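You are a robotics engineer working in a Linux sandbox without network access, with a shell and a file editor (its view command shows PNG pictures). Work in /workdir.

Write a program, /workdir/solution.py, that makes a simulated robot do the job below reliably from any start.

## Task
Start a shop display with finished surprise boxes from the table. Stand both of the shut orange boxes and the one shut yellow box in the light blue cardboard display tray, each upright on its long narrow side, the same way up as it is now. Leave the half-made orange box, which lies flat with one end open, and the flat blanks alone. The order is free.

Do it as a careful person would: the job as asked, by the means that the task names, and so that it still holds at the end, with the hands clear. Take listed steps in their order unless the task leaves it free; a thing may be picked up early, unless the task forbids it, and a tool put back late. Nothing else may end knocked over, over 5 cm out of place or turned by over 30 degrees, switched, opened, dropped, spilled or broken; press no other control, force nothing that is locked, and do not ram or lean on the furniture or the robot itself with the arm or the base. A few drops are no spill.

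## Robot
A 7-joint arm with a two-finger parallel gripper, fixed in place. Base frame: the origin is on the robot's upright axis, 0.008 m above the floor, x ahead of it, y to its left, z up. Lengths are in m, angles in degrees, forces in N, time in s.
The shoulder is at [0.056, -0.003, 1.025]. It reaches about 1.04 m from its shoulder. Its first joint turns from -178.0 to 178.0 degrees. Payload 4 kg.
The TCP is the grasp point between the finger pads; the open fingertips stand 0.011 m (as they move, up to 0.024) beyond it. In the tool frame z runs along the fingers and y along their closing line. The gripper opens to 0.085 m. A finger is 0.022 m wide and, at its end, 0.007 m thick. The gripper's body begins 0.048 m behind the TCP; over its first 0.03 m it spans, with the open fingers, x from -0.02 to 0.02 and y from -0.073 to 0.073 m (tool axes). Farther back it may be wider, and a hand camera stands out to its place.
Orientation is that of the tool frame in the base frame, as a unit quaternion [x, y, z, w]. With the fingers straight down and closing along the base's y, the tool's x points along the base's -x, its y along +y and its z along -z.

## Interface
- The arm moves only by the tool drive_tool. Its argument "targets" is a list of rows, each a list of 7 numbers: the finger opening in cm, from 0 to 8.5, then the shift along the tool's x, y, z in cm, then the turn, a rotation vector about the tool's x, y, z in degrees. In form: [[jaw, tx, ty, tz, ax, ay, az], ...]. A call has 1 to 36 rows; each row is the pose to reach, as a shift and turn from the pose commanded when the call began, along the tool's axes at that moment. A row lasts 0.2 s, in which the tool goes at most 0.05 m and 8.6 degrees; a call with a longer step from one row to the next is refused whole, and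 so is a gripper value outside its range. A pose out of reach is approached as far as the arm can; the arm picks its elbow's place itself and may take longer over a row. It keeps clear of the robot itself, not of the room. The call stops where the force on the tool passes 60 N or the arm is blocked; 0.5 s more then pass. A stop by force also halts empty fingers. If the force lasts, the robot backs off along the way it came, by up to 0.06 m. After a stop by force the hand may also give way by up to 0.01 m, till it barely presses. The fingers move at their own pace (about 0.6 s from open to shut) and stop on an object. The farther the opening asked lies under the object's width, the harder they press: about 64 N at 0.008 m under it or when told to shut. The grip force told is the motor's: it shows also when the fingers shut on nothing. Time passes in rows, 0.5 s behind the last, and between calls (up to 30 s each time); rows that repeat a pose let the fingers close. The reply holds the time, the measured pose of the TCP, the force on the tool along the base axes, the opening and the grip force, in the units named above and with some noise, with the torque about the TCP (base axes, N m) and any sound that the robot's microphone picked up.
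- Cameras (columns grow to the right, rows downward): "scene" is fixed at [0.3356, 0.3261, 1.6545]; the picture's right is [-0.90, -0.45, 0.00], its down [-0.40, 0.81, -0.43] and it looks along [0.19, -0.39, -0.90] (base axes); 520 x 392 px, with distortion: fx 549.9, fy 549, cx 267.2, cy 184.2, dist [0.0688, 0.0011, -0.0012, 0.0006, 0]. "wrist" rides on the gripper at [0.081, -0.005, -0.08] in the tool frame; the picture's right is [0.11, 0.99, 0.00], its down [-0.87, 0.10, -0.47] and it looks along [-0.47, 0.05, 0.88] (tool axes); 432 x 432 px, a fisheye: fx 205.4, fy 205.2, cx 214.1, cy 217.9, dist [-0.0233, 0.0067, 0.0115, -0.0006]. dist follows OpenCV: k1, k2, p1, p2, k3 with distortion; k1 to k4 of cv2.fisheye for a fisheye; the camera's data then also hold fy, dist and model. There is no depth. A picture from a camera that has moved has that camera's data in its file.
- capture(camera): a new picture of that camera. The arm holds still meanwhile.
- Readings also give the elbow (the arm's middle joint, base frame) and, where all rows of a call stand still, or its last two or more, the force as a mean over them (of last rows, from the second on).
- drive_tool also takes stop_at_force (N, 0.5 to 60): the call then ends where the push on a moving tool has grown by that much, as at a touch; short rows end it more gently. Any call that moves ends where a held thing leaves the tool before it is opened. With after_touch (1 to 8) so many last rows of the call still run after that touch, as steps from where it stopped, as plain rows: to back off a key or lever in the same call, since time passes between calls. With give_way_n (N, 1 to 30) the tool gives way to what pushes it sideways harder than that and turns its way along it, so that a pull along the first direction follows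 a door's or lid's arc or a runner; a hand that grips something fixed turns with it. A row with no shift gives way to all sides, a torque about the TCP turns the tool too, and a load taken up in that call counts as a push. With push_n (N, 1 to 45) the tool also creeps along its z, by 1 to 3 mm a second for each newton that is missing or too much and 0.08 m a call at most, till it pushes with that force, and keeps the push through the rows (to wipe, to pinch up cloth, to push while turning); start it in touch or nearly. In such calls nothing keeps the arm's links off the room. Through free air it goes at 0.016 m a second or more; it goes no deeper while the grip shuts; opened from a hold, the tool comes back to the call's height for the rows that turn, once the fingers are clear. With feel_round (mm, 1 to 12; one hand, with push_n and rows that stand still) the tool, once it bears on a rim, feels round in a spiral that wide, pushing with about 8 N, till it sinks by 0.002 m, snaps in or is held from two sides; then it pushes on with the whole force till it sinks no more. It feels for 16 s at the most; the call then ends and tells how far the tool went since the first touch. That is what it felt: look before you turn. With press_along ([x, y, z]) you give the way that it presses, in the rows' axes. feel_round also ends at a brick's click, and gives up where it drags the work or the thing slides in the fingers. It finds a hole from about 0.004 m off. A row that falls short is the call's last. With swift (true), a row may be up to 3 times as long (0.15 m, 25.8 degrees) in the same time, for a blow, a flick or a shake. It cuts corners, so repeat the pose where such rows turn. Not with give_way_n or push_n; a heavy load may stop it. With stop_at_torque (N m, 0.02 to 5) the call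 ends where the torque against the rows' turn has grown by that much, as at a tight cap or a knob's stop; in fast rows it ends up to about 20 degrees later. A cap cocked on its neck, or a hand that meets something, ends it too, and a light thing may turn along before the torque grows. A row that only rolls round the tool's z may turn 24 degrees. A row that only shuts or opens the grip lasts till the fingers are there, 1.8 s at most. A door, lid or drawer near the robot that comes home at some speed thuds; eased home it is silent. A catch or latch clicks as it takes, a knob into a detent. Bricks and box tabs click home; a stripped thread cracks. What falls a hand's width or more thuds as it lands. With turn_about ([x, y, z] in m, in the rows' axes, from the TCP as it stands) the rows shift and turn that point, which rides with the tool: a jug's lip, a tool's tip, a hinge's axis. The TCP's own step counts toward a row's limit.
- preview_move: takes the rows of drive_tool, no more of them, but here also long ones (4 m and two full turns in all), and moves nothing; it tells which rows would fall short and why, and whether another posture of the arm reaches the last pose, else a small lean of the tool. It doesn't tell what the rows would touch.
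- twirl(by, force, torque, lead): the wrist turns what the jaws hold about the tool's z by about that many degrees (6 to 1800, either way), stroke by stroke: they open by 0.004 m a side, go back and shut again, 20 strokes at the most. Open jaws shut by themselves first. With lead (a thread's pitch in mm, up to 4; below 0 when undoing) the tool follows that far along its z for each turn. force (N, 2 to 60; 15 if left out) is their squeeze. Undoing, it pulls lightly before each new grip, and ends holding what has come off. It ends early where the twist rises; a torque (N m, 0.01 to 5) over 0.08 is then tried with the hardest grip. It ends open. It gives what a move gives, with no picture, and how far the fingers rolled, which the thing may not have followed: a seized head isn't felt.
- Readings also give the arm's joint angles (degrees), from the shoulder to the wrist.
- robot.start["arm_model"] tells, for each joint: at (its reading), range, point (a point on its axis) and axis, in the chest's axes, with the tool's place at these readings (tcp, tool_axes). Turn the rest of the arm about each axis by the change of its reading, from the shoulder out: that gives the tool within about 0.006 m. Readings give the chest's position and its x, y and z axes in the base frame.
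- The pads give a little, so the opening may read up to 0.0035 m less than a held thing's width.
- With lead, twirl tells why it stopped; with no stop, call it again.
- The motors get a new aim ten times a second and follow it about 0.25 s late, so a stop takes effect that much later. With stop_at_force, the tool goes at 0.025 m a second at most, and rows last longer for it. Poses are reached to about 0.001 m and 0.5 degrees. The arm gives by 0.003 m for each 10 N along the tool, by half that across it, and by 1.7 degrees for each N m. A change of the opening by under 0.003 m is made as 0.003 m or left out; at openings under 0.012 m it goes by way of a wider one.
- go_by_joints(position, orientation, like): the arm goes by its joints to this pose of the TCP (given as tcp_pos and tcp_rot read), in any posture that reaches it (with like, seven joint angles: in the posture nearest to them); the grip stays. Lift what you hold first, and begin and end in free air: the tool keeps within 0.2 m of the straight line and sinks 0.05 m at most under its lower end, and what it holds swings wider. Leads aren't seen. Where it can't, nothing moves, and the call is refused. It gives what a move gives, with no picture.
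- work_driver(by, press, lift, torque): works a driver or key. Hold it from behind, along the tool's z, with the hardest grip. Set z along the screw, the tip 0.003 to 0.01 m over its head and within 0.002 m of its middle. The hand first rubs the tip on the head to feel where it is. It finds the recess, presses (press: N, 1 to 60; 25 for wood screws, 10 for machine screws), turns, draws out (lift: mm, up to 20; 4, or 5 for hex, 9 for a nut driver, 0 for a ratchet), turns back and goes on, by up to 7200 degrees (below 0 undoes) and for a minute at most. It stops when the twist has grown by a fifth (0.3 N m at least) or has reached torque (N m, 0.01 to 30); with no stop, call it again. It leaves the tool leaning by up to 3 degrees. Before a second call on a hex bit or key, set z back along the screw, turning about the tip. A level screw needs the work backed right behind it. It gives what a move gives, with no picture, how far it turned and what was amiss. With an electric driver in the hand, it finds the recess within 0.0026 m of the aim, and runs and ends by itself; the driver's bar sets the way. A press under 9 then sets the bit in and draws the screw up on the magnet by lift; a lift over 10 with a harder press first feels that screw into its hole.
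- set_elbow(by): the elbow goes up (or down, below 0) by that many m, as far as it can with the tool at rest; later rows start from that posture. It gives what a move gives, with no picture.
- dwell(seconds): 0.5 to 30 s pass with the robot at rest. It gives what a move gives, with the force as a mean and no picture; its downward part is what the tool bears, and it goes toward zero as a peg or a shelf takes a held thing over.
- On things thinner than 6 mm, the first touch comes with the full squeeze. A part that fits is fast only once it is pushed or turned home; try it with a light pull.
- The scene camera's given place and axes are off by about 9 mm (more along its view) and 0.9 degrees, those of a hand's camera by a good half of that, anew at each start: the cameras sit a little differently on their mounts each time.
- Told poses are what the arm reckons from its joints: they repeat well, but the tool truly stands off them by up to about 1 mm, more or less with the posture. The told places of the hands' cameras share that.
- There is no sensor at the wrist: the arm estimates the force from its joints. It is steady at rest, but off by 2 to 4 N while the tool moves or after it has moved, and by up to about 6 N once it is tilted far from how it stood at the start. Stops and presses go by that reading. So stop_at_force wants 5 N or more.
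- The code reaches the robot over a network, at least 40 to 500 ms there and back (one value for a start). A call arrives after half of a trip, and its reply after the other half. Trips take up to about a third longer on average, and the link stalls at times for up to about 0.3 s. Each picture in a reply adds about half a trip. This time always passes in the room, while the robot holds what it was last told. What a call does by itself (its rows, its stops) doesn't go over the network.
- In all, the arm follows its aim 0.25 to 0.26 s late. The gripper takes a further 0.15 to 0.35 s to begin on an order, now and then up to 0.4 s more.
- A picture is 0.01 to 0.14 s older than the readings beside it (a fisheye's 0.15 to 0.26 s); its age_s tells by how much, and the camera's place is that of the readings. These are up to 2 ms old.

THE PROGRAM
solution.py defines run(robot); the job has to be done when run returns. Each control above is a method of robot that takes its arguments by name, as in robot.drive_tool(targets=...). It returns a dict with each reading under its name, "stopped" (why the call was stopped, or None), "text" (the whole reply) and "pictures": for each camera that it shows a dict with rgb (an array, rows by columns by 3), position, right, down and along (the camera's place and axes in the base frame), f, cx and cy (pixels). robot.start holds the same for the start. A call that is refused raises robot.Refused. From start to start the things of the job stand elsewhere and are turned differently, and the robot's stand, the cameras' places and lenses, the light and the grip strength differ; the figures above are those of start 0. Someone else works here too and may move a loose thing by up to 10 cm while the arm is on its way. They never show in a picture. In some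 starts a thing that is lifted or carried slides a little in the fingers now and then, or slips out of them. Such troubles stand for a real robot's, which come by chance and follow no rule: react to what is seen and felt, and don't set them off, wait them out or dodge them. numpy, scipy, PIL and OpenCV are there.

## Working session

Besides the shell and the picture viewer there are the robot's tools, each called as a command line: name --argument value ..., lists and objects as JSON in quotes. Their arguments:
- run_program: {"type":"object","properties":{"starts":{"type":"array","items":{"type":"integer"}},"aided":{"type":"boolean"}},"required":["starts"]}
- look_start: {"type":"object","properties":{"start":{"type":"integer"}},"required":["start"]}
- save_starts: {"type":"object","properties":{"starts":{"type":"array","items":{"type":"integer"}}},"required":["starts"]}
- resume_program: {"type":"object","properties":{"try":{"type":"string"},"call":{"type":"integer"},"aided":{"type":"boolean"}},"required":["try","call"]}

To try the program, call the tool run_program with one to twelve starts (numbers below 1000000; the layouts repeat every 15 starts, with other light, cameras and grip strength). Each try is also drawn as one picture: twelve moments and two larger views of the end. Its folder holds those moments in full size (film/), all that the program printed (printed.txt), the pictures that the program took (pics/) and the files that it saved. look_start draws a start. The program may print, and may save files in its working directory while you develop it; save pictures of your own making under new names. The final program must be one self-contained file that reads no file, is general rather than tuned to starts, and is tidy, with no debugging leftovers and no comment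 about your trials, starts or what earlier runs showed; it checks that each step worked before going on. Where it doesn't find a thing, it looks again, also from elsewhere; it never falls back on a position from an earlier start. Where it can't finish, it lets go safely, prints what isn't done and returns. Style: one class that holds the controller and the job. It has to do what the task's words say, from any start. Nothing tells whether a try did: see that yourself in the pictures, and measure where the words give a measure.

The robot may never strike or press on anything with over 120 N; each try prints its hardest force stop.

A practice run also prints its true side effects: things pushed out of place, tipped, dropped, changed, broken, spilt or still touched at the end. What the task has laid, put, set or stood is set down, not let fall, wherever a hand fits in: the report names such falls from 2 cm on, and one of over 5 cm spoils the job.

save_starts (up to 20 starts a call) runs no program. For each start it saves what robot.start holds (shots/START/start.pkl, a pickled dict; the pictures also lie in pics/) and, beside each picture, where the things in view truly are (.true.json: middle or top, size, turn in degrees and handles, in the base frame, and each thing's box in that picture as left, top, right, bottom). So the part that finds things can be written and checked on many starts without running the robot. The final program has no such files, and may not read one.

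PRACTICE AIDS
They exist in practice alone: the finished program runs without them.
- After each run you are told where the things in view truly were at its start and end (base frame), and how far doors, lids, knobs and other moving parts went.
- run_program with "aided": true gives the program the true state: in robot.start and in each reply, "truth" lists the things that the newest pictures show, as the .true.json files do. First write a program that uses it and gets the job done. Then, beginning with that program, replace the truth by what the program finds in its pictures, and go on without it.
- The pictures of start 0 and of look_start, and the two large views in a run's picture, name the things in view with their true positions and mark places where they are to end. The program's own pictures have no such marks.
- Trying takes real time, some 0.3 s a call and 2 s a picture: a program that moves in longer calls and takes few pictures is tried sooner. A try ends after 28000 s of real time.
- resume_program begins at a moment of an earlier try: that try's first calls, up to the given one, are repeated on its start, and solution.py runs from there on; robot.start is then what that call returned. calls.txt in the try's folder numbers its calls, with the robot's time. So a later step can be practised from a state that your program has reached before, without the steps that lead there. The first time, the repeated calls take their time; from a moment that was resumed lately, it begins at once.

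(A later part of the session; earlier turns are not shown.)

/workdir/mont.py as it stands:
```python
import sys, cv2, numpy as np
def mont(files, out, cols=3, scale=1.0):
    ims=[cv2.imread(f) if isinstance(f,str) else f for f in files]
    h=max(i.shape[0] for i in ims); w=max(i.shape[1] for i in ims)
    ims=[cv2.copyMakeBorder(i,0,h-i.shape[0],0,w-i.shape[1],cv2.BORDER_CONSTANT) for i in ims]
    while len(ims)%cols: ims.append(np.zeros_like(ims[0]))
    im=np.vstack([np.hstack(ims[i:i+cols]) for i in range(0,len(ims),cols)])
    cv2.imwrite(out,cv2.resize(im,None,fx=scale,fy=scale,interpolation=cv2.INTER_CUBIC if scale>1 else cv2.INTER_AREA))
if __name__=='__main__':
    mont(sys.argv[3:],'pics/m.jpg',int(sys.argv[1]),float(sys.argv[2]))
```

run_program --starts '[1,2,3,4,5,6,7,8]' --aided true

```text
start 1: the program ran to its end; ended at 106 s after 75 calls; force stops 0; side effects: none; picture: runs/004_start1/film.png
truly, at the start (base frame, m): surprise box middle [0.605, 0.117, 0.773], turned -93.0 degrees; display tray top [0.71, -0.008, 0.742], turned -93.0 degrees; surprise box middle [0.693, 0.146, 0.773], turned -17.0 degrees; surprise box middle [0.568, -0.032, 0.773], turned -3.0 degrees; surprise box middle [0.621, 0.233, 0.773], turned -94.0 degrees; leftmost orange surprise box lid middle [0.651, 0.115, 0.773], turned to -0.0 degrees (shut 0.0, open 100.0); surprise box middle [0.625, 0.261, 0.773], turned -90.0 degrees; yellow surprise box lid middle [0.57, 0.014, 0.773], turned to 0.0 degrees (shut 0.0, open 100.0); toy car middle [0.595, 0.205, 0.746], turned -5.0 degrees; rightmost green surprise box lid middle [0.667, 0.231, 0.773], turned to 0.0 degrees (shut 0.0, open 100.0); surprise box middle [0.623, 0.286, 0.773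], turned -89.0 degrees; surprise box middle [0.624, 0.311, 0.773], turned -90.0 degrees; surprise box middle [0.627, 0.335, 0.773], turned -90.0 degrees; third-from-left green surprise box lid middle [0.67, 0.312, 0.773], turned to 0.0 degrees (shut 0.0, open 100.0); surprise box middle [0.732, 0.236, 0.773], turned -83.0 degrees; surprise box middle [0.726, 0.266, 0.773], turned -82.0 degrees
truly, at the end (base frame, m): surprise box middle [0.709, -0.047, 0.774], turned -93.0 degrees; surprise box middle [0.71, -0.008, 0.774], turned 87.0 degrees; surprise box middle [0.712, 0.031, 0.774], turned 87.0 degrees; rightmost orange surprise box lid middle [0.665, -0.006, 0.774], turned to 0.0 degrees (shut 0.0, open 100.0); yellow surprise box lid middle [0.667, 0.033, 0.774], turned to 0.0 degrees (shut 0.0, open 100.0); display tray middle [0.71, -0.008, 0.796], turned -93.0 degrees; half-made box top lid tab middle [0.636, -0.14, 0.762], turned to 90.0 degrees (shut 0.0, open 90.0); half-made box top lid middle [0.639, -0.135, 0.753], turned to -0.0 degrees (shut 0.0, open 100.0); leftmost orange flat box blank top left dust flap middle [0.722, -0.134, 0.742], turned to -0.0 degrees (shut -30.0, open 110.0); charm bead middle [0.822, -0.037, 0.748], turned -93.0 degrees; toy horse middle [0.82, 0.017, 0.745], turned -106.0 degrees; half-made box front panel middle [0.617, -0.174, 0.764], turned to 90.0 degrees (shut 1.0, open 179.0); pink hair tie middle [0.819, -0.071, 0.742]; short elastic cord middle [0.821, -0.069, 0.742]; leftmost orange flat box blank front panel middle [0.678, -0.166, 0.743], turned to 3.0 degrees (shut 1.0, open 179.0); half-made box barcode panel middle [0.59, -0.159, 0.754], turned to 90.0 degrees (shut 1.0, open 179.0)
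truly, parts that move: leftmost orange surprise box lid turns from 0 (shut) to 100 (open) degrees: -0 at the start, -0 to -0 on the way, 0 at the end; yellow surprise box lid turns from 0 (shut) to 100 (open) degrees: 0 at the start, 0 to 0 on the way, 0 at the end; rightmost green surprise box lid turns from 0 (shut) to 100 (open) degrees: 0 at the start, 0 to 0 on the way, 0 at the end; third-from-left green surprise box lid turns from 0 (shut) to 100 (open) degrees: 0 at the start, 0 to 0 on the way, 0 at the end; half-made box top lid tab turns from 0 (shut) to 90 (open) degrees: 90 at the start, 90 to 90 on the way, 90 at the end; half-made box top lid turns from 0 (shut) to 100 (open) degrees: -0 at the start, -0 to -0 on the way, -0 at the end; half-made box front panel turns from 1 (shut) to 179 (open) degrees: 90 at the start, 90 to 90 on the way, 90 at the end; leftmost orange flat box blank top left dust flap turns from -30 (shut) to 110 (open) degrees: -0 at the start, -0 to -0 on the way, -0 at the end

start 2: the program ran to its end; ended at 144 s after 90 calls; force stops 0; side effects: none; picture: runs/004_start2/film.png
truly, at the start (base frame, m): surprise box middle [0.673, 0.119, 0.78], turned -61.0 degrees; display tray top [0.722, -0.003, 0.749], turned -94.0 degrees; surprise box middle [0.644, 0.184, 0.78], turned -97.0 degrees; surprise box middle [0.58, -0.024, 0.78], turned -4.0 degrees
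truly, at the end (base frame, m): surprise box middle [0.72, -0.041, 0.782], turned -94.0 degrees; display tray top [0.722, -0.003, 0.749], turned -94.0 degrees; surprise box middle [0.723, -0.002, 0.782], turned 86.0 degrees; surprise box middle [0.724, 0.034, 0.782], turned -94.0 degrees; rightmost orange surprise box lid middle [0.677, 0.0, 0.782], turned to 0.0 degrees (shut 0.0, open 100.0); display tray middle [0.722, -0.003, 0.801], turned -94.0 degrees; half-made box top lid tab middle [0.646, -0.134, 0.769], turned to 90.0 degrees (shut 0.0, open 90.0); half-made box top lid middle [0.649, -0.129, 0.76], turned to -0.0 degrees (shut 0.0, open 100.0); toy bottle middle [0.829, 0.027, 0.754], turned 43.0 degrees; leftmost orange flat box blank top left dust flap middle [0.732, -0.129, 0.749], turned to -0.0 degrees (shut -30.0, open 110.0); charm bead middle [0.833, -0.033, 0.756], turned -94.0 degrees; half-made box front panel middle [0.626, -0.167, 0.772], turned to 90.0 degrees (shut 1.0, open 179.0); pink hair tie middle [0.83, -0.068, 0.75]; short elastic cord middle [0.832, -0.065, 0.749]; toy horse middle [0.836, 0.06, 0.752], turned -113.0 degrees; leftmost orange flat box blank front panel middle [0.687, -0.16, 0.751], turned to 3.0 degrees (shut 1.0, open 179.0)
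truly, parts that move: half-made box top lid tab turns from 0 (shut) to 90 (open) degrees: 90 at the start, 90 to 90 on the way, 90 at the end; half-made box front panel turns from 1 (shut) to 179 (open) degrees: 90 at the start, 90 to 90 on the way, 90 at the end; half-made box barcode panel turns from 1 (shut) to 179 (open) degrees: 90 at the start, 90 to 90 on the way, 90 at the end; leftmost orange flat box blank top left dust flap turns from -30 (shut) to 110 (open) degrees: -0 at the start, -0 to -0 on the way, -0 at the end; leftmost orange flat box blank front panel turns from 1 (shut) to 179 (open) degrees: 3 at the start, 3 to 3 on the way, 3 at the end; half-made box side panel turns from 3 (shut) to 90 (open) degrees: 90 at the start, 90 to 90 on the way, 90 at the end; rightmost orange flat box blank top left dust flap turns from -30 (shut) to 110 (open) degrees: -0 at the start, -0 to -0 on the way, -0 at the end; half-made box top lid turns from 0 (shut) to 100 (open) degrees: -0 at the start, -0 to -0 on the way, -0 at the end
lift 72.4 [0.6433, 0.184, 0.8803] 0.0177 ['stopped in row 4: the held thing left the tool; the commanded pose is now the measured one']
lost {'name': 'surprise box', 'centre': [0.645, 0.184, 0.78], 'size': [0.02, 0.088, 0.064], 'yaw': -97.0, 'tilt': 0, 'foot_top_z': [0.748, 0.812]}

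start 3: the program ran to its end; ended at 110 s after 75 calls; force stops 0; side effects: none; picture: runs/004_start3/film.png
truly, at the start (base frame, m): surprise box middle [0.661, 0.139, 0.777], turned 81.0 degrees; display tray top [0.715, 0.012, 0.746], turned -90.0 degrees; surprise box middle [0.68, 0.202, 0.777], turned -95.0 degrees; surprise box middle [0.575, -0.018, 0.777], turned 0.0 degrees; half-made box bottom flap tab middle [0.601, -0.219, 0.77], turned to 0.0 degrees (shut 0.0, open 90.0); half-made box bottom flap middle [0.607, -0.206, 0.77], turned to 90.0 degrees (shut 0.0, open 100.0); half-made box front panel middle [0.63, -0.158, 0.768], turned to 90.0 degrees (shut 1.0, open 179.0); half-made box barcode panel middle [0.602, -0.145, 0.758], turned to 90.0 degrees (shut 1.0, open 179.0); half-made box top lid tab middle [0.648, -0.123, 0.766], turned to 90.0 degrees (shut 0.0, open 90.0); rightmost orange flat box blank bottom flap tab middle [0.625, -0.254, 0.749], turned to 0.0 degrees (shut 0.0, open 90.0); rightmost orange flat box blank bottom flap middle [0.636, -0.245, 0.749], turned to 90.0 degrees (shut 0.0, open 100.0); rightmost orange flat box blank front panel middle [0.679, -0.214, 0.75], turned to 8.0 degrees (shut 1.0, open 179.0); rightmost orange flat box blank bottom right dust  middle [0.662, -0.276, 0.748], turned to 0.0 degrees (shut -30.0, open 110.0); leftmost orange flat box blank front panel middle [0.691, -0.147, 0.747], turned to 3.0 degrees (shut 1.0, open 179.0); rightmost orange flat box blank top left dust flap middle [0.706, -0.166, 0.749], turned to -0.0 degrees (shut -30.0, open 110.0); rightmost orange flat box blank side panel middle [0.703, -0.246, 0.749], turned to 8.0 degrees (shut 3.0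, open 90.0)
truly, at the end (base frame, m): surprise box middle [0.718, -0.024, 0.778], turned -90.0 degrees; surprise box middle [0.717, 0.013, 0.778], turned -90.0 degrees; surprise box middle [0.716, 0.05, 0.778], turned 90.0 degrees; yellow surprise box lid middle [0.671, 0.049, 0.778], turned to 0.0 degrees (shut 0.0, open 100.0); display tray middle [0.716, 0.012, 0.796], turned -90.0 degrees; half-made box top lid tab middle [0.648, -0.123, 0.766], turned to 90.0 degrees (shut 0.0, open 90.0); half-made box top lid middle [0.65, -0.119, 0.757], turned to -0.0 degrees (shut 0.0, open 100.0); leftmost orange flat box blank top left dust flap middle [0.734, -0.113, 0.746], turned to -0.0 degrees (shut -30.0, open 110.0); half-made box front panel middle [0.63, -0.158, 0.768], turned to 90.0 degrees (shut 1.0, open 179.0); leftmost orange flat box blank front panel middle [0.691, -0.147, 0.747], turned to 3.0 degrees (shut 1.0, open 179.0); half-made box barcode panel middle [0.602, -0.145, 0.758], turned to 90.0 degrees (shut 1.0, open 179.0); rightmost orange flat box blank top left dust flap middle [0.706, -0.166, 0.749], turned to -0.0 degrees (shut -30.0, open 110.0); leftmost orange flat box blank top lid middle [0.747, -0.152, 0.745], turned to 90.0 degrees (shut 0.0, open 100.0); leftmost orange flat box blank top lid tab middle [0.76, -0.148, 0.746], turned to -0.0 degrees (shut 0.0, open 90.0); picture card middle [0.832, -0.105, 0.75], turned -46.0 degrees; leftmost orange flat box blank top right dust flap middle [0.75, -0.174, 0.747], turned to 0.0 degrees (shut -30.0, open 110.0)
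truly, parts that move: half-made box bottom flap tab turns from 0 (shut) to 90 (open) degrees: 0 at the start, 0 to 0 on the way, 0 at the end; half-made box bottom flap turns from 0 (shut) to 100 (open) degrees: 90 at the start, 90 to 90 on the way, 90 at the end; half-made box front panel turns from 1 (shut) to 179 (open) degrees: 90 at the start, 90 to 90 on the way, 90 at the end; half-made box barcode panel turns from 1 (shut) to 179 (open) degrees: 90 at the start, 90 to 90 on the way, 90 at the end; half-made box top lid tab turns from 0 (shut) to 90 (open) degrees: 90 at the start, 90 to 90 on the way, 90 at the end; rightmost orange flat box blank bottom flap tab turns from 0 (shut) to 90 (open) degrees: 0 at the start, 0 to 0 on the way, 0 at the end; rightmost orange flat box blank bottom flap turns from 0 (shut) to 100 (open) degrees: 90 at the start, 90 to 90 on the way, 90 at the end; rightmost orange flat box blank front panel turns from 1 (shut) to 179 (open) degrees: 8 at the start, 8 to 8 on the way, 8 at the end

start 4: the program ran to its end; ended at 107 s after 76 calls; force stops 0; side effects: none; picture: runs/004_start4/film.png
truly, at the start (base frame, m): surprise box middle [0.65, 0.196, 0.776], turned 121.0 degrees; display tray top [0.746, 0.081, 0.745], turned -85.0 degrees; surprise box middle [0.641, 0.254, 0.776], turned -88.0 degrees; surprise box middle [0.605, 0.064, 0.776], turned -178.0 degrees; surprise box middle [0.626, 0.309, 0.776], turned -86.0 degrees; leftmost orange surprise box lid middle [0.611, 0.173, 0.776], turned to -0.0 degrees (shut 0.0, open 100.0); surprise box middle [0.625, 0.337, 0.776], turned -82.0 degrees; surprise box middle [0.62, 0.361, 0.776], turned -81.0 degrees; surprise box middle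 [0.618, 0.386, 0.776], turned -82.0 degrees; surprise box middle [0.618, 0.41, 0.776], turned -82.0 degrees; surprise box middle [0.618, 0.437, 0.776], turned -82.0 degrees
truly, at the end (base frame, m): surprise box middle [0.75, 0.043, 0.777], turned -85.0 degrees; display tray top [0.746, 0.081, 0.745], turned -85.0 degrees; surprise box middle [0.746, 0.081, 0.777], turned 95.0 degrees; surprise box middle [0.744, 0.117, 0.777], turned 95.0 degrees; rightmost orange surprise box lid middle [0.701, 0.077, 0.777], turned to 0.0 degrees (shut 0.0, open 100.0); yellow surprise box lid middle [0.698, 0.113, 0.777], turned to 0.0 degrees (shut 0.0, open 100.0); display tray middle [0.746, 0.081, 0.796], turned -85.0 degrees; half-made box top lid tab middle [0.69, -0.06, 0.765], turned to 90.0 degrees (shut 0.0, open 90.0); half-made box top lid middle [0.692, -0.055, 0.756], turned to -0.0 degrees (shut 0.0, open 100.0); charm bead middle [0.86, 0.068, 0.751], turned -85.0 degrees; leftmost orange flat box blank top left dust flap middle [0.775, -0.042, 0.745], turned to -0.0 degrees (shut -30.0, open 110.0); toy horse middle [0.852, 0.138, 0.748], turned -82.0 degrees; pink hair tie middle [0.863, 0.033, 0.745]; half-made box front panel middle [0.676, -0.096, 0.767], turned to 90.0 degrees (shut 1.0, open 179.0); short elastic cord middle [0.864, 0.035, 0.745]; leftmost orange flat box blank front panel middle [0.735, -0.08, 0.746], turned to 3.0 degrees (shut 1.0, open 179.0)
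truly, parts that move: leftmost orange surprise box lid turns from 0 (shut) to 100 (open) degrees: -0 at the start, -0 to -0 on the way, 0 at the end; yellow surprise box lid turns from 0 (shut) to 100 (open) degrees: 0 at the start, 0 to 0 on the way, 0 at the end; half-made box top lid tab turns from 0 (shut) to 90 (open) degrees: 90 at the start, 90 to 90 on the way, 90 at the end; half-made box front panel turns from 1 (shut) to 179 (open) degrees: 90 at the start, 90 to 90 on the way, 90 at the end; leftmost orange flat box blank top left dust flap turns from -30 (shut) to 110 (open) degrees: -0 at the start, -0 to -0 on the way, -0 at the end; half-made box barcode panel turns from 1 (shut) to 179 (open) degrees: 90 at the start, 90 to 90 on the way, 90 at the end; leftmost orange flat box blank front panel turns from 1 (shut) to 179 (open) degrees: 3 at the start, 3 to 3 on the way, 3 at the end; half-made box side panel turns from 3 (shut) to 90 (open) degrees: 90 at the start, 90 to 90 on the way, 90 at the end
move 4.8 [0.7407, 0.1755, 0.9383] 0.0852 ['out of reach, approached as far as the arm can: row 4 (row 4: joint 4 at its end (1 is at the shoulder); short by 0.009 m and 0.0 degrees)']

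start 5: the program ran to its end; ended at 98 s after 73 calls; force stops 0; side effects: none; picture: runs/004_start5/film.png
truly, at the start (base frame, m): surprise box middle [0.597, 0.176, 0.778], turned -85.0 degrees; display tray top [0.674, 0.044, 0.747], turned -88.0 degrees; surprise box middle [0.577, 0.221, 0.778], turned -91.0 degrees; surprise box middle [0.547, 0.056, 0.778], turned -18.0 degrees; surprise box middle [0.564, 0.276, 0.778], turned -89.0 degrees; surprise box middle [0.565, 0.304, 0.778], turned -85.0 degrees; surprise box middle [0.56, 0.329, 0.778], turned -84.0 degrees; surprise box middle [0.559, 0.354, 0.778], turned -85.0 degrees; surprise box middle [0.56, 0.378, 0.778], turned -85.0 degrees; surprise box middle [0.561, 0.405, 0.778], turned -85.0 degrees
truly, at the end (base frame, m): surprise box middle [0.675, 0.005, 0.78], turned -88.0 degrees; display tray top [0.674, 0.044, 0.747], turned -88.0 degrees; surprise box middle [0.674, 0.044, 0.78], turned -88.0 degrees; surprise box middle [0.673, 0.083, 0.78], turned 92.0 degrees; yellow surprise box lid middle [0.628, 0.081, 0.78], turned to 0.0 degrees (shut 0.0, open 100.0); display tray middle [0.674, 0.044, 0.801], turned -88.0 degrees; half-made box top lid tab middle [0.613, -0.094, 0.767], turned to 90.0 degrees (shut 0.0, open 90.0); half-made box top lid middle [0.615, -0.089, 0.758], turned to -0.0 degrees (shut 0.0, open 100.0); leftmost orange flat box blank top left dust flap middle [0.698, -0.08, 0.747], turned to -0.0 degrees (shut -30.0, open 110.0); charm bead middle [0.788, 0.026, 0.754], turned -88.0 degrees; toy bottle middle [0.787, 0.112, 0.752], turned 6.0 degrees; half-made box front panel middle [0.597, -0.13, 0.77], turned to 90.0 degrees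 (shut 1.0, open 179.0); pink hair tie middle [0.789, -0.009, 0.748]; short elastic cord middle [0.791, -0.006, 0.747]; leftmost orange flat box blank front panel middle [0.657, -0.116, 0.749], turned to 3.0 degrees (shut 1.0, open 179.0); half-made box barcode panel middle [0.568, -0.118, 0.759], turned to 90.0 degrees (shut 1.0, open 179.0)
truly, parts that move: yellow surprise box lid turns from 0 (shut) to 100 (open) degrees: 0 at the start, 0 to 0 on the way, 0 at the end; leftmost orange surprise box lid turns from 0 (shut) to 100 (open) degrees: -0 at the start, -0 to -0 on the way, 0 at the end; half-made box top lid tab turns from 0 (shut) to 90 (open) degrees: 90 at the start, 90 to 90 on the way, 90 at the end; half-made box top lid turns from 0 (shut) to 100 (open) degrees: -0 at the start, -0 to -0 on the way, -0 at the end; half-made box front panel turns from 1 (shut) to 179 (open) degrees: 90 at the start, 90 to 90 on the way, 90 at the end; leftmost orange flat box blank top left dust flap turns from -30 (shut) to 110 (open) degrees: -0 at the start, -0 to -0 on the way, -0 at the end; half-made box barcode panel turns from 1 (shut) to 179 (open) degrees: 90 at the start, 90 to 90 on the way, 90 at the end; leftmost orange flat box blank front panel turns from 1 (shut) to 179 (open) degrees: 3 at the start, 3 to 3 on the way, 3 at the end

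start 6: the program ran to its end; ended at 130 s after 108 calls; force stops 0; side effects: box orange was dropped, not set down; surprise box was let fall 7 cm into its place; picture: runs/004_start6/film.png
truly, at the start (base frame, m): surprise box middle [0.534, 0.167, 0.779], turned -84.0 degrees; display tray top [0.656, 0.058, 0.748], turned -84.0 degrees; surprise box middle [0.575, 0.208, 0.779], turned -78.0 degrees; surprise box middle [0.52, 0.014, 0.779], turned 6.0 degrees; half-made box bottom flap tab middle [0.566, -0.183, 0.772], turned to 0.0 degrees (shut 0.0, open 90.0); half-made box bottom flap middle [0.571, -0.169, 0.772], turned to 90.0 degrees (shut 0.0, open 100.0); half-made box bottom left dust flap middle [0.542, -0.156, 0.761], turned to -0.0 degrees (shut -30.0, open 110.0); half-made box front panel middle [0.589, -0.12, 0.771], turned to 90.0 degrees (shut 1.0, open 179.0); half-made box barcode panel middle [0.56, -0.109, 0.76], turned to 90.0 degrees (shut 1.0, open 179.0); half-made box top lid tab middle [0.603, -0.083, 0.768], turned to 90.0 degrees (shut 0.0, open 90.0); rightmost orange flat box blank bottom flap tab middle [0.593, -0.215, 0.751], turned to 0.0 degrees (shut 0.0, open 90.0); rightmost orange flat box blank bottom flap middle [0.604, -0.206, 0.751], turned to 90.0 degrees (shut 0.0, open 100.0); half-made box top lid middle [0.605, -0.078, 0.759], turned to -0.0 degrees (shut 0.0, open 100.0); yellow surprise box lid middle [0.515, 0.059, 0.779], turned to 0.0 degrees (shut 0.0, open 100.0); rightmost orange flat box blank front panel middle [0.643, -0.17, 0.752], turned to 8.0 degrees (shut 1.0, open 179.0); rightmost orange flat box blank bottom right dust  middle [0.633, -0.234, 0.75], turned to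 0.0 degrees (shut -30.0, open 110.0)
truly, at the end (base frame, m): surprise box middle [0.66, 0.027, 0.781], turned 96.0 degrees; display tray top [0.657, 0.064, 0.748], turned -84.0 degrees; surprise box middle [0.658, 0.063, 0.781], turned -84.0 degrees; surprise box middle [0.653, 0.101, 0.781], turned 96.0 degrees; leftmost orange surprise box lid middle [0.615, 0.021, 0.781], turned to 0.0 degrees (shut 0.0, open 100.0); yellow surprise box lid middle [0.608, 0.095, 0.781], turned to 0.0 degrees (shut 0.0, open 100.0); display tray middle [0.657, 0.064, 0.8], turned -84.0 degrees; half-made box top lid tab middle [0.603, -0.083, 0.768], turned to 90.0 degrees (shut 0.0, open 90.0); half-made box top lid middle [0.605, -0.078, 0.759], turned to -0.0 degrees (shut 0.0, open 100.0); leftmost orange flat box blank top left dust flap middle [0.687, -0.064, 0.748], turned to -0.0 degrees (shut -30.0, open 110.0); toy horse middle [0.754, 0.137, 0.751], turned -80.0 degrees; half-made box front panel middle [0.589, -0.12, 0.771], turned to 90.0 degrees (shut 1.0, open 179.0); leftmost orange flat box blank front panel middle [0.648, -0.102, 0.749], turned to 3.0 degrees (shut 1.0, open 179.0); half-made box barcode panel middle [0.56, -0.109, 0.76], turned to 90.0 degrees (shut 1.0, open 179.0); toy bottle middle [0.787, 0.146, 0.753], turned 33.0 degrees; rightmost orange flat box blank top left dust flap middle [0.665, -0.119, 0.752], turned to -0.0 degrees (shut -30.0, open 110.0)
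truly, parts that move: half-made box bottom flap tab turns from 0 (shut) to 90 (open) degrees: 0 at the start, 0 to 0 on the way, 0 at the end; half-made box bottom flap turns from 0 (shut) to 100 (open) degrees: 90 at the start, 90 to 90 on the way, 90 at the end; half-made box bottom left dust flap turns from -30 (shut) to 110 (open) degrees: -0 at the start, -0 to -0 on the way, -0 at the end; half-made box front panel turns from 1 (shut) to 179 (open) degrees: 90 at the start, 90 to 90 on the way, 90 at the end; half-made box barcode panel turns from 1 (shut) to 179 (open) degrees: 90 at the start, 90 to 90 on the way, 90 at the end; half-made box top lid tab turns from 0 (shut) to 90 (open) degrees: 90 at the start, 90 to 90 on the way, 90 at the end; rightmost orange flat box blank bottom flap tab turns from 0 (shut) to 90 (open) degrees: 0 at the start, 0 to 0 on the way, 0 at the end; rightmost orange flat box blank bottom flap turns from 0 (shut) to 100 (open) degrees: 90 at the start, 90 to 90 on the way, 90 at the end
move 29.5 [0.5347, 0.1673, 0.8341] 0.0344 ["stopped in row 3: the force on the tool changed by as much as was asked; the commanded pose now lies on the row's line, as far along as the tool got"]
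empty {'name': 'surprise box', 'centre': [0.534, 0.167, 0.779], 'size': [0.02, 0.088, 0.064], 'yaw': -84.0, 'tilt': 0, 'foot_top_z': [0.747, 0.811]} {'name': 'surprise box', 'centre': [0.533, 0.167, 0.779], 'size': [0.02, 0.088, 0.064], 'yaw': -84.0, 'tilt': 0, 'foot_top_z': [0.747, 0.811]}
move 39.9 [0.5332, 0.1672, 0.8285] 0.0344 ["stopped in row 3: the force on the tool changed by as much as was asked; the commanded pose now lies on the row's line, as far along as the tool got"]
lost {'name': 'surprise box', 'centre': [0.659, 0.02, 0.847], 'size': [0.02, 0.088, 0.064], 'yaw': 96.0, 'tilt': 1, 'foot_top_z': [0.814, 0.88]}
empty {'name': 'surprise box', 'centre': [0.659, 0.02, 0.847], 'size': [0.02, 0.088, 0.064], 'yaw': 96.0, 'tilt': 1, 'foot_top_z': [0.814, 0.88]} {'name': 'surprise box', 'centre': [0.66, 0.021, 0.781], 'size': [0.02, 0.088, 0.064], 'yaw': 97.0, 'tilt': 0, 'foot_top_z': [0.749, 0.813]}
move 67.8 [0.6606, 0.0207, 0.8119] 0.0344 ["stopped in row 5: the force on the tool changed by as much as was asked; the commanded pose now lies on the row's line, as far along as the tool got"]

start 7: the program ran to its end; ended at 118 s after 83 calls; force stops 0; side effects: none; picture: runs/004_start7/film.png
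truly, at the start (base frame, m): surprise box middle [0.574, 0.143, 0.784], turned 70.0 degrees; display tray top [0.664, 0.022, 0.753], turned -88.0 degrees; surprise box middle [0.567, 0.199, 0.784], turned -91.0 degrees; surprise box middle [0.525, -0.014, 0.784], turned 2.0 degrees; yellow surprise box lid middle [0.523, 0.031, 0.784], turned to 0.0 degrees (shut 0.0, open 100.0); half-made box barcode panel middle [0.558, -0.139, 0.764], turned to 90.0 degrees (shut 1.0, open 179.0); half-made box top lid tab middle [0.602, -0.116, 0.773], turned to 90.0 degrees (shut 0.0, open 90.0); half-made box front panel middle [0.587, -0.152, 0.775], turned to 90.0 degrees (shut 1.0, open 179.0); half-made box top lid middle [0.605, -0.111, 0.764], turned to -0.0 degrees (shut 0.0, open 100.0); half-made box bottom flap middle [0.565, -0.2, 0.776], turned to 90.0 degrees (shut 0.0, open 100.0); half-made box bottom flap tab middle [0.559, -0.213, 0.777], turned to 0.0 degrees (shut 0.0, open 90.0); leftmost orange surprise box lid middle [0.532, 0.158, 0.784], turned to -0.0 degrees (shut 0.0, open 100.0); display tray middle [0.664, 0.022, 0.804], turned -88.0 degrees; leftmost orange flat box blank front panel middle [0.646, -0.138, 0.754], turned to 3.0 degrees (shut 1.0, open 179.0); rightmost orange flat box blank top left dust flap middle [0.663, -0.156, 0.756], turned to -0.0 degrees (shut -30.0, open 110.0); rightmost orange flat box blank bottom flap middle [0.596, -0.238, 0.756], turned to 90.0 degrees (shut 0.0, open 100.0)
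truly, at the end (base frame, m): surprise box middle [0.664, -0.016, 0.785], turned 92.0 degrees; display tray top [0.663, 0.021, 0.753], turned -88.0 degrees; surprise box middle [0.665, 0.021, 0.785], turned -88.0 degrees; surprise box middle [0.662, 0.058, 0.785], turned 93.0 degrees; yellow surprise box lid middle [0.616, 0.056, 0.785], turned to 0.0 degrees (shut 0.0, open 100.0); leftmost orange surprise box lid middle [0.619, -0.018, 0.785], turned to 0.0 degrees (shut 0.0, open 100.0); display tray middle [0.663, 0.021, 0.804], turned -88.0 degrees; half-made box top lid tab middle [0.602, -0.116, 0.773], turned to 90.0 degrees (shut 0.0, open 90.0); half-made box top lid middle [0.605, -0.111, 0.764], turned to -0.0 degrees (shut 0.0, open 100.0); charm bead middle [0.778, 0.004, 0.759], turned -88.0 degrees; leftmost orange flat box blank top left dust flap middle [0.688, -0.102, 0.753], turned to -0.0 degrees (shut -30.0, open 110.0); toy bottle middle [0.772, 0.085, 0.757], turned 60.0 degrees; half-made box front panel middle [0.587, -0.152, 0.775], turned to 90.0 degrees (shut 1.0, open 179.0); pink hair tie middle [0.779, -0.031, 0.753]; short elastic cord middle [0.781, -0.029, 0.753]; leftmost orange flat box blank front panel middle [0.646, -0.138, 0.754], turned to 3.0 degrees (shut 1.0, open 179.0)
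truly, parts that move: yellow surprise box lid turns from 0 (shut) to 100 (open) degrees: 0 at the start, 0 to 0 on the way, 0 at the end; half-made box barcode panel turns from 1 (shut) to 179 (open) degrees: 90 at the start, 90 to 90 on the way, 90 at the end; half-made box top lid tab turns from 0 (shut) to 90 (open) degrees: 90 at the start, 90 to 90 on the way, 90 at the end; half-made box front panel turns from 1 (shut) to 179 (open) degrees: 90 at the start, 90 to 90 on the way, 90 at the end; half-made box top lid turns from 0 (shut) to 100 (open) degrees: -0 at the start, -0 to -0 on the way, -0 at the end; half-made box bottom flap turns from 0 (shut) to 100 (open) degrees: 90 at the start, 90 to 90 on the way, 90 at the end; half-made box bottom flap tab turns from 0 (shut) to 90 (open) degrees: 0 at the start, 0 to 0 on the way, 0 at the end; leftmost orange surprise box lid turns from 0 (shut) to 100 (open) degrees: -0 at the start, -0 to -0 on the way, 0 at the end
lift 30.3 [0.574, 0.1434, 0.8849] 0.0184 ['stopped in row 4: the held thing left the tool; the commanded pose is now the measured one']
lost {'name': 'surprise box', 'centre': [0.573, 0.144, 0.784], 'size': [0.02, 0.088, 0.064], 'yaw': 70.0, 'tilt': 0, 'foot_top_z': [0.752, 0.816]}

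start 8: the program ran to its end; ended at 107 s after 74 calls; force stops 0; side effects: none; picture: runs/004_start8/film.png
truly, at the start (base frame, m): surprise box middle [0.548, 0.111, 0.786], turned -89.0 degrees; display tray top [0.661, -0.007, 0.755], turned -89.0 degrees; surprise box middle [0.544, 0.157, 0.786], turned 79.0 degrees; surprise box middle [0.53, 0.003, 0.786], turned 17.0 degrees; half-made box bottom flap tab middle [0.551, -0.24, 0.779], turned to 0.0 degrees (shut 0.0, open 90.0); half-made box bottom flap middle [0.557, -0.227, 0.779], turned to 90.0 degrees (shut 0.0, open 100.0); half-made box barcode panel middle [0.551, -0.166, 0.766], turned to 90.0 degrees (shut 1.0, open 179.0); half-made box front panel middle [0.58, -0.179, 0.777], turned to 90.0 degrees (shut 1.0, open 179.0); rightmost orange flat box blank bottom flap tab middle [0.576, -0.274, 0.758], turned to 0.0 degrees (shut 0.0, open 90.0); rightmost orange flat box blank bottom flap middle [0.587, -0.266, 0.758], turned to 90.0 degrees (shut 0.0, open 100.0); half-made box top lid tab middle [0.596, -0.143, 0.775], turned to 90.0 degrees (shut 0.0, open 90.0); half-made box side panel middle [0.608, -0.192, 0.769], turned to 90.0 degrees (shut 3.0, open 90.0); half-made box top lid middle [0.599, -0.138, 0.766], turned to -0.0 degrees (shut 0.0, open 100.0); rightmost orange flat box blank bottom right dust  middle [0.614, -0.296, 0.756], turned to 0.0 degrees (shut -30.0, open 110.0); rightmost orange flat box blank front panel middle [0.629, -0.233, 0.759], turned to 8.0 degrees (shut 1.0, open 179.0); rightmost orange flat box blank side panel middle [0.654, -0.265, 0.757], turned to 8.0 degrees (shut 3.0, open 90.0)
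truly, at the end (base frame, m): surprise box middle [0.662, -0.047, 0.787], turned 91.0 degrees; surprise box middle [0.662, -0.008, 0.787], turned 91.0 degrees; surprise box middle [0.659, 0.033, 0.787], turned 91.0 degrees; rightmost orange surprise box lid middle [0.616, -0.009, 0.787], turned to 0.0 degrees (shut 0.0, open 100.0); yellow surprise box lid middle [0.614, 0.032, 0.787], turned to 0.0 degrees (shut 0.0, open 100.0); leftmost orange surprise box lid middle [0.617, -0.048, 0.787], turned to 0.0 degrees (shut 0.0, open 100.0); display tray middle [0.661, -0.007, 0.81], turned -89.0 degrees; half-made box top lid tab middle [0.596, -0.143, 0.775], turned to 90.0 degrees (shut 0.0, open 90.0); half-made box top lid middle [0.599, -0.138, 0.766], turned to -0.0 degrees (shut 0.0, open 100.0); leftmost orange flat box blank top left dust flap middle [0.682, -0.131, 0.755], turned to -0.0 degrees (shut -30.0, open 110.0); toy bottle middle [0.772, 0.042, 0.76], turned 0.0 degrees; half-made box front panel middle [0.58, -0.179, 0.777], turned to 90.0 degrees (shut 1.0, open 179.0); pink hair tie middle [0.774, -0.062, 0.755]; short elastic cord middle [0.776, -0.06, 0.755]; leftmost orange flat box blank front panel middle [0.64, -0.166, 0.756], turned to 3.0 degrees (shut 1.0, open 179.0); half-made box barcode panel middle [0.551, -0.166, 0.766], turned to 90.0 degrees (shut 1.0, open 179.0)
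truly, parts that move: half-made box bottom flap tab turns from 0 (shut) to 90 (open) degrees: 0 at the start, 0 to 0 on the way, 0 at the end; half-made box bottom flap turns from 0 (shut) to 100 (open) degrees: 90 at the start, 90 to 90 on the way, 90 at the end; half-made box barcode panel turns from 1 (shut) to 179 (open) degrees: 90 at the start, 90 to 90 on the way, 90 at the end; half-made box front panel turns from 1 (shut) to 179 (open) degrees: 90 at the start, 90 to 90 on the way, 90 at the end; rightmost orange flat box blank bottom flap tab turns from 0 (shut) to 90 (open) degrees: 0 at the start, 0 to 0 on the way, 0 at the end; rightmost orange flat box blank bottom flap turns from 0 (shut) to 100 (open) degrees: 90 at the start, 90 to 90 on the way, 90 at the end; half-made box top lid tab turns from 0 (shut) to 90 (open) degrees: 90 at the start, 90 to 90 on the way, 90 at the end; half-made box side panel turns from 3 (shut) to 90 (open) degrees: 90 at the start, 90 to 90 on the way, 90 at the end
```

```bash
cd /workdir; cut -c1-130 runs/004_start6/trace.txt | sed -n 1,30p; echo; grep -B3 -A2 "left the tool" runs/004_start2/trace.txt | cut -c1-130; echo; grep -h "^set" runs/004_start[1-5]/trace.txt | cut -c1-110
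```

```text
move 3.2 [0.5953, 0.0575, 0.9888] 15.1 [2.4, -0.9, -1.5] 0.0852 0.0 -163.0 1.3709 []
move 4.9 [0.6559, 0.1583, 0.9372] 10.3 [1.9, -1.9, -0.1] 0.0852 0.0 -175.2 1.3051 []
move 7.4 [0.6455, -0.001, 0.9378] 9.8 [1.3, -1.3, 1.2] 0.0852 0.0 -159.3 1.329 []
move 8.9 [0.556, 0.0984, 0.9174] 20.0 [1.1, -1.6, 0.5] 0.0852 0.1 -163.1 1.3018 []
move 12.0 [0.6062, 0.0973, 0.9384] 89.8 [2.1, -1.2, 0.7] 0.0852 0.1 -89.2 1.359 []
move 14.9 [0.5562, 0.0983, 0.9383] 170.0 [1.1, -2.2, 0.7] 0.0852 0.1 -28.9 1.3788 []
move 19.6 [0.6016, 0.0614, 0.9371] 24.4 [2.1, 0.3, 0.3] 0.0852 0.0 -152.2 1.3579 []
move 20.6 [0.6059, 0.0575, 0.9385] 10.0 [0.5, -0.7, -0.2] 0.0852 0.1 -164.9 1.353 []
move 25.2 [0.5456, 0.1493, 0.9129] 156.8 [1.3, -1.9, -0.4] 0.0344 0.1 -47.2 1.3719 []
move 26.6 [0.5344, 0.167, 0.9085] 186.1 [1.5, -1.7, 0.1] 0.0344 0.1 -24.2 1.37 []
move 27.7 [0.5335, 0.1672, 0.8462] 186.0 [2.1, -1.2, 1.8] 0.0344 0.1 -26.8 1.3481 []
move 29.5 [0.5347, 0.1673, 0.8341] 186.0 [3.0, -0.4, 1.4] 0.0344 0.4 -27.0 1.3429 ["stopped in row 3: the force on the tool change
grip 31.2 [0.5342, 0.1669, 0.8345] 186.0 [3.1, -0.7, 2.9] 0.0184 0.1 -27.0 1.3429 []
grip 33.2 [0.5338, 0.1672, 0.8332] 186.1 [2.6, -0.7, 0.1] 0.0344 0.1 -27.1 1.3421 []
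move 34.9 [0.534, 0.1668, 0.9078] 186.1 [2.4, -1.4, -1.0] 0.0344 0.0 -24.6 1.3701 []
move 36.0 [0.5333, 0.1661, 0.9078] 186.1 [2.7, -1.3, -1.0] 0.0344 0.2 -24.5 1.3701 []
move 37.9 [0.533, 0.1672, 0.8468] 186.0 [1.2, -0.5, 0.9] 0.0344 0.1 -26.1 1.3491 []
move 39.9 [0.5332, 0.1672, 0.8285] 186.0 [0.0, -0.5, 1.8] 0.0344 0.4 -26.5 1.3409 ["stopped in row 3: the force on the tool change
grip 41.6 [0.5328, 0.1666, 0.8288] 186.0 [0.7, -0.1, 4.0] 0.02 6.6 -26.5 1.342 []
lift 42.9 [0.5328, 0.1674, 0.8784] 186.1 [0.8, -1.5, -0.1] 0.02 6.8 -25.1 1.36 []
carry 47.7 [0.638, 0.0449, 0.8793] 335.8 [1.3, -0.1, 0.6] 0.02 7.4 123.5 1.2681 []
carry 49.0 [0.6603, 0.0207, 0.8784] 366.0 [1.2, -0.5, -0.2] 0.02 7.4 155.8 1.2391 []
carry 50.0 [0.6592, 0.0216, 0.8793] 366.0 [1.7, -1.0, -0.6] 0.02 7.1 155.5 1.2399 []
lower 51.6 [0.6618, 0.0209, 0.8301] 366.1 [-2.5, -0.8, 19.6] 0.02 8.1 154.0 1.2201 []
move 53.7 [0.6606, 0.0198, 0.8964] 366.1 [2.3, 0.7, -0.1] 0.02 6.6 157.2 1.244 []
move 55.1 [0.659, 0.021, 0.9079] 366.1 [1.9, -0.4, 0.0] 0.0344 0.0 156.8 1.253 []
move 56.0 [0.6588, 0.0195, 0.9137] 366.1 [0.4, 0.1, 0.2] 0.0344 0.0 157.7 1.252 []
move 58.9 [0.6589, 0.0204, 0.8689] 366.1 [0.8, -1.4, 0.3] 0.0344 0.1 154.9 1.235 []
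grip 60.6 [0.659, 0.0199, 0.8679] 366.1 [0.9, -1.7, 0.4] 0.0184 0.0 154.9 1.235 []
grip 62.2 [0.659, 0.02, 0.8679] 366.1 [0.9, -1.7, 0.4] 0.0344 0.0 154.9 1.235 []

grip 66.9 [0.6444, 0.1836, 0.8003] 173.1 [0.2, 2.6, -0.2] 0.0201 2.1 2.6 1.2228 []
grip 68.7 [0.6444, 0.1836, 0.8004] 173.1 [0.1, 2.2, -0.2] 0.0257 0.1 2.6 1.2228 []
grip 70.5 [0.6444, 0.1836, 0.8004] 173.1 [0.4, 2.4, -0.3] 0.0196 4.4 2.6 1.2228 []
lift 72.4 [0.6433, 0.184, 0.8803] 173.1 [0.9, 1.6, -1.0] 0.0177 0.0 -0.3 1.2581 ['stopped in row 4: the held thing left the tool; 
move 74.0 [0.6431, 0.1843, 0.9091] 173.1 [1.3, 1.7, -2.1] 0.0177 0.1 -1.2 1.267 []
move 75.9 [0.6449, 0.1836, 0.9088] 173.1 [-0.7, 2.1, 0.1] 0.0337 0.0 -1.2 1.266 []

set 41.1 [0.7085, -0.0469, 0.7955] -3.2 [0.0, -0.9, 3.0] 0.0201 2.8 165.0 1.213 []
set 42.1 [0.7082, -0.0471, 0.7926] -2.8 [2.9, 0.0, 2.6] 0.0201 3.6 165.5 1.212 []
set 68.8 [0.7105, -0.0081, 0.7947] -2.7 [3.0, 0.3, 3.8] 0.0201 2.7 162.6 1.2102 []
set 69.7 [0.71, -0.0081, 0.7918] -3.3 [2.8, 0.7, 3.8] 0.0201 3.0 161.6 1.2129 []
set 99.0 [0.7123, 0.0315, 0.7957] -3.0 [1.1, -1.1, 4.5] 0.0201 4.6 158.4 1.2091 []
set 100.0 [0.7124, 0.0315, 0.7941] -3.0 [-0.1, -0.7, 5.6] 0.0201 5.3 158.4 1.2082 []
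set 45.8 [0.7195, -0.0404, 0.802] -3.9 [0.1, 1.2, 3.3] 0.0201 2.6 -153.2 1.1419 []
set 47.0 [0.7201, -0.0406, 0.8009] -3.9 [-0.7, 1.3, 5.8] 0.0201 2.3 -153.9 1.1401 []
set 104.0 [0.7223, -0.0021, 0.8028] -3.8 [0.5, 1.2, 4.2] 0.0196 3.9 -156.9 1.1361 []
set 105.0 [0.7229, -0.0024, 0.8018] -4.1 [0.1, 1.8, 7.0] 0.0201 5.1 -157.3 1.1392 []
set 135.6 [0.7251, 0.0344, 0.8019] -4.2 [-0.1, 0.8, 1.6] 0.0201 2.9 -160.9 1.137 []
set 137.1 [0.7246, 0.0345, 0.8014] -4.1 [-0.5, 1.6, 2.7] 0.0201 2.2 -160.9 1.1359 ["stopped in row 2: the forc
set 49.9 [0.7157, -0.0252, 0.7989] 360.0 [1.5, -0.4, 4.4] 0.0194 4.9 162.9 1.1911 []
set 50.8 [0.7155, -0.0252, 0.7985] 360.0 [1.1, -1.1, 8.1] 0.0194 5.6 162.5 1.193 []
set 75.5 [0.7156, 0.0119, 0.7996] 359.7 [0.5, 0.0, 3.4] 0.0194 6.1 159.6 1.1959 []
set 76.3 [0.7164, 0.0122, 0.799] 360.1 [0.2, 0.3, 7.1] 0.0202 6.4 160.4 1.1931 []
set 102.8 [0.7147, 0.0492, 0.7993] 360.3 [-1.2, -0.8, 5.1] 0.0194 5.7 157.6 1.1951 []
set 103.7 [0.7155, 0.0491, 0.7994] 360.0 [-2.8, -0.2, 8.7] 0.0194 6.5 157.3 1.1939 []
set 44.6 [0.7502, 0.0436, 0.7988] -355.1 [-1.7, -0.2, 4.6] 0.02 7.1 -160.7 1.1439 []
set 45.6 [0.7501, 0.0436, 0.7987] -355.1 [0.3, -0.1, 7.8] 0.02 8.1 -160.4 1.1451 []
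set 75.6 [0.7463, 0.0812, 0.7985] -354.8 [-0.8, 0.2, 3.6] 0.0196 8.7 -163.2 1.1439 []
set 76.6 [0.7465, 0.0814, 0.7982] -355.1 [-1.4, 1.0, 7.4] 0.02 8.7 -163.9 1.1431 []
set 100.5 [0.7433, 0.1174, 0.7986] -355.0 [-0.2, -0.7, 3.4] 0.0196 9.1 -167.1 1.1397 []
set 101.7 [0.7432, 0.1172, 0.7984] -355.4 [-1.3, -2.0, 7.1] 0.0196 9.3 -167.2 1.1421 []
set 39.3 [0.6752, 0.0049, 0.8001] 1.9 [0.2, 0.5, 2.6] 0.0195 5.8 169.2 1.2571 []
set 40.7 [0.675, 0.0048, 0.8] 1.9 [1.1, 0.4, 1.5] 0.0195 5.7 169.2 1.256 ["stopped in row 2: the force on the 
set 64.0 [0.6746, 0.0439, 0.8] 2.3 [2.2, -0.6, 2.3] 0.0195 5.7 165.4 1.2549 []
set 65.3 [0.6744, 0.0439, 0.7998] 1.8 [1.0, -0.2, 1.4] 0.02 5.2 164.9 1.2548 ["stopped in row 2: the force on 
set 91.5 [0.6733, 0.0826, 0.8004] 2.1 [1.3, 0.8, 2.0] 0.0195 5.9 160.5 1.251 []
set 92.6 [0.6731, 0.0827, 0.8002] 1.7 [1.6, 0.7, 0.8] 0.02 6.0 160.3 1.2499 ["stopped in row 1: the force on t
```

```bash
cd /workdir; cat > vis.py <<'E'
import itertools
import cv2
import numpy as np
from scipy import ndimage
from scipy.optimize import least_squares
from scipy.spatial.transform import Rotation as Rot


class View:
    """One picture with its camera model."""

    def __init__(self, picture, state, mount=np.zeros(6)):
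        self.rgb = np.asarray(picture['rgb'], np.float32)
        self.fisheye = picture.get('model') == 'fisheye'
        self.K = np.array([[picture['f'], 0, picture['cx']], [0, picture.get('fy', picture['f']), picture['cy']], [0, 0, 1.]])
        self.dist = np.asarray(picture.get('dist', np.zeros(5)), float)
        self.told = np.asarray(picture['position'], float), Rot.from_matrix(
            np.column_stack([picture[k] for k in ('right', 'down', 'along')])).as_matrix()
        self.tcp, self.tool = np.asarray(state['tcp_pos']), Rot.from_quat(state['tcp_rot']).as_matrix()
        self.opening = state['opening']
        self.remount(mount)

    def placed(self, mount):
        position, axes = self.told
        return position + axes @ mount[:3], axes @ Rot.from_rotvec(mount[3:]).as_matrix()

    def remount(self, mount):
        self.position, self.axes = self.placed(mount)
        h, w = self.rgb.shape[:2]
        self.clear = np.ones((h, w), np.float32)
        if self.fisheye:
            pixels = np.mgrid[:h, :w][::-1].reshape(2, -1).T
            clear = np.hypot(*(pixels - self.K[:2, 2]).T) < 0.53 * w
            eye = (self.position - self.tcp) @ self.tool
            rays = self.rays(pixels) @ self.axes.T @ self.tool
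            rays[:, 0] = np.minimum(rays[:, 0], -1e-6)
            half = self.opening / 2
            for x in (-0.014, 0, 0.014, 0.022):
                _, y, z = (eye + rays * ((x - eye[0]) / rays[:, :1])).T
                tip = 0.029 if x < 0.02 else -0.012
                outer = half + 0.013 + np.clip(-z, 0, 0.03) * 1.4
                clear &= ~((z < tip) & (abs(y) < outer) & ((abs(y) > half - 0.004) | (z < -0.04)))
            self.clear = clear.reshape(h, w).astype(np.float32)

    def rays(self, pixels):
        pixels = np.asarray(pixels, float).reshape(-1, 1, 2)
        undistort = cv2.fisheye.undistortPoints if self.fisheye else cv2.undistortPoints
        flat = undistort(np.ascontiguousarray(pixels), self.K, self.dist).reshape(-1, 2)
        rays = np.column_stack([flat, np.ones(len(flat))])
        return rays / np.linalg.norm(rays, axis=1, keepdims=True)

    def project(self, points):
        local = (points - self.position) @ self.axes
        depth = np.maximum(local[..., 2], 1e-3)
        x, y = local[..., 0] / depth, local[..., 1] / depth
        r2, k = x * x + y * y, self.dist
        if self.fisheye:
            r = np.sqrt(r2) + 1e-12
            t = np.arctan(r)
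            gain = t * np.polyval([*k[::-1], 1], t * t) / r
            x, y = x * gain, y * gain
        else:
            gain = np.polyval([k[4], k[1], k[0], 1], np.minimum(r2, 1))
            x, y = (x * gain + 2 * k[2] * x * y + k[3] * (r2 + 2 * x * x),
                    y * gain + 2 * k[3] * x * y + k[2] * (r2 + 2 * y * y))
        return np.stack([self.K[0, 0] * x + self.K[0, 2], self.K[1, 1] * y + self.K[1, 2]], -1)

    def sample(self, points):
        """Colours at points (an n by m by 3 array), and whether each is in sight."""
        pixels = self.project(points).astype(np.float32)
        return (cv2.remap(self.rgb, pixels, None, cv2.INTER_LINEAR),
                cv2.remap(self.clear, pixels, None, cv2.INTER_LINEAR) > 0.99)


def plane(centre, half, cell, z):
    x, y = np.meshgrid(*(c + np.arange(-h, h, cell) for c, h in zip(centre, half)), indexing='ij')
    return np.stack([x, y, np.full_like(x, z)], -1)


def calibrate(views, centre, z):
    grid = plane(centre, (0.25, 0.35), 0.001, z)
    sift, marks = cv2.SIFT_create(2500, contrastThreshold=0.015), []
    for view in views:
        rgb, seen = view.sample(grid)
        seen &= np.linalg.norm(grid - view.position, axis=-1) < 1.7 * (view.position[2] - z)
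        grey = cv2.cvtColor(rgb, cv2.COLOR_RGB2GRAY).astype(np.uint8)
        keys, codes = sift.detectAndCompute(grey, cv2.erode(seen.astype(np.uint8), np.ones((9, 9))))
        spots = np.array([(*k.pt[::-1], 0) for k in keys]) * 0.001 + grid[0, 0]
        marks.append((spots, codes, (spots - view.position) @ view.axes))
    pairs = []
    for i, j in itertools.combinations(range(len(views)), 2):
        found = [(a.queryIdx, a.trainIdx) for a, b in cv2.BFMatcher().knnMatch(marks[i][1], marks[j][1], 2) if a.distance < 0.75 * b.distance]
        a, b = np.array(found, int).reshape(-1, 2).T
        near = np.linalg.norm(marks[i][0][a] - marks[j][0][b], axis=1) < 0.04
        pairs.append((i, j, marks[i][2][a[near]], marks[j][2][b[near]]))

    def gaps(p):
        poses = [view.placed(p[:6]) for view in views]
        def hit(k, rays):
            position, axes = poses[k]
            rays = rays @ axes.T
            return position[:2] + rays[:, :2] * ((p[6] - position[2]) / rays[:, 2:])
        return np.concatenate([(hit(i, a) - hit(j, b)).ravel() for i, j, a, b in pairs])
    p = np.r_[np.zeros(6), z]
    for scale in (0.004, 0.0015, 0.0006):
        p = least_squares(gaps, p, loss='cauchy' if scale > 0.001 else 'arctan', f_scale=scale, x_scale=0.01).x
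    g = np.hypot(*gaps(p).reshape(-1, 2).T)
    return p[:6], p[6], (len(g), (g < 0.001).sum(), np.median(g))
E
cat > t_cal.py <<'E'
import pickle, glob, time, sys
from vis import *
from mont import mont
out={}
for f in sorted(glob.glob('runs/004*/log.pkl')):
    L=pickle.load(open(f,'rb'))
    T=L[0]['truth']; tray=[t for t in T if t['name']=='display tray'][0]
    tz=T[0]['foot_top_z'][0]
    t=time.time()
    V=[View(e['pictures']['wrist'],e['st']) for e in L if e['tag']=='survey']
    m,z,q=calibrate(V,tray['top'][:2],0.765)
    print(f,np.round(m[:3]*1000,1),np.round(np.degrees(m[3:]),2),round((z-tz)*1000,1),q,round(time.time()-t,1))
    out[f]=(m,z)
pickle.dump(out,open('cal.pkl','wb'))
V=[View(e['pictures']['wrist'],e['st'],m) for e in L[1:]]
mont([(v.rgb*v.clear[...,None]+(1-v.clear[...,None])*(v.rgb*0.7+[60,0,60]))[...,::-1].astype(np.uint8) for v in V[:12]],'pics/m.jpg',4,0.85)
E
python3 t_cal.py
```

```text
runs/004_start1/log.pkl [-1.1  0.5 -0.1] [ 0.08 -0.07 -0.29] -0.6 (1974, np.int64(336), np.float64(0.0035615311627953568)) 1.2
runs/004_start2/log.pkl [ 4.1  4.9 -6.5] [-0.56  0.    0.42] 2.1 (2622, np.int64(856), np.float64(0.0017606446917563419)) 1.2
runs/004_start3/log.pkl [ 4.9  3.6 10.5] [-0.17 -0.18  0.22] -1.6 (2630, np.int64(416), np.float64(0.0031899717243822337)) 1.1
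runs/004_start4/log.pkl [-1.4  5.6  1.8] [ 0.68  0.46 -0.24] 13.2 (1995, np.int64(297), np.float64(0.003874918528440965)) 1.2
runs/004_start5/log.pkl [5.2 1.6 0.3] [-0.2   0.29  0.27] -1.2 (2382, np.int64(404), np.float64(0.003532983651845141)) 1.2
runs/004_start6/log.pkl [5.4 3.9 6.9] [-0.1   0.53  0.24] 1.4 (2712, np.int64(646), np.float64(0.002553812865699369)) 1.2
runs/004_start7/log.pkl [-8.   1.6  2.6] [ 0.02 -0.11 -0.02] -0.1 (2215, np.int64(774), np.float64(0.0017127422131115843)) 1.1
runs/004_start8/log.pkl [-0.3  0.8  9.1] [-0.1  -0.05  0.02] -0.1 (2433, np.int64(538), np.float64(0.0024513947077778936)) 1.2
```

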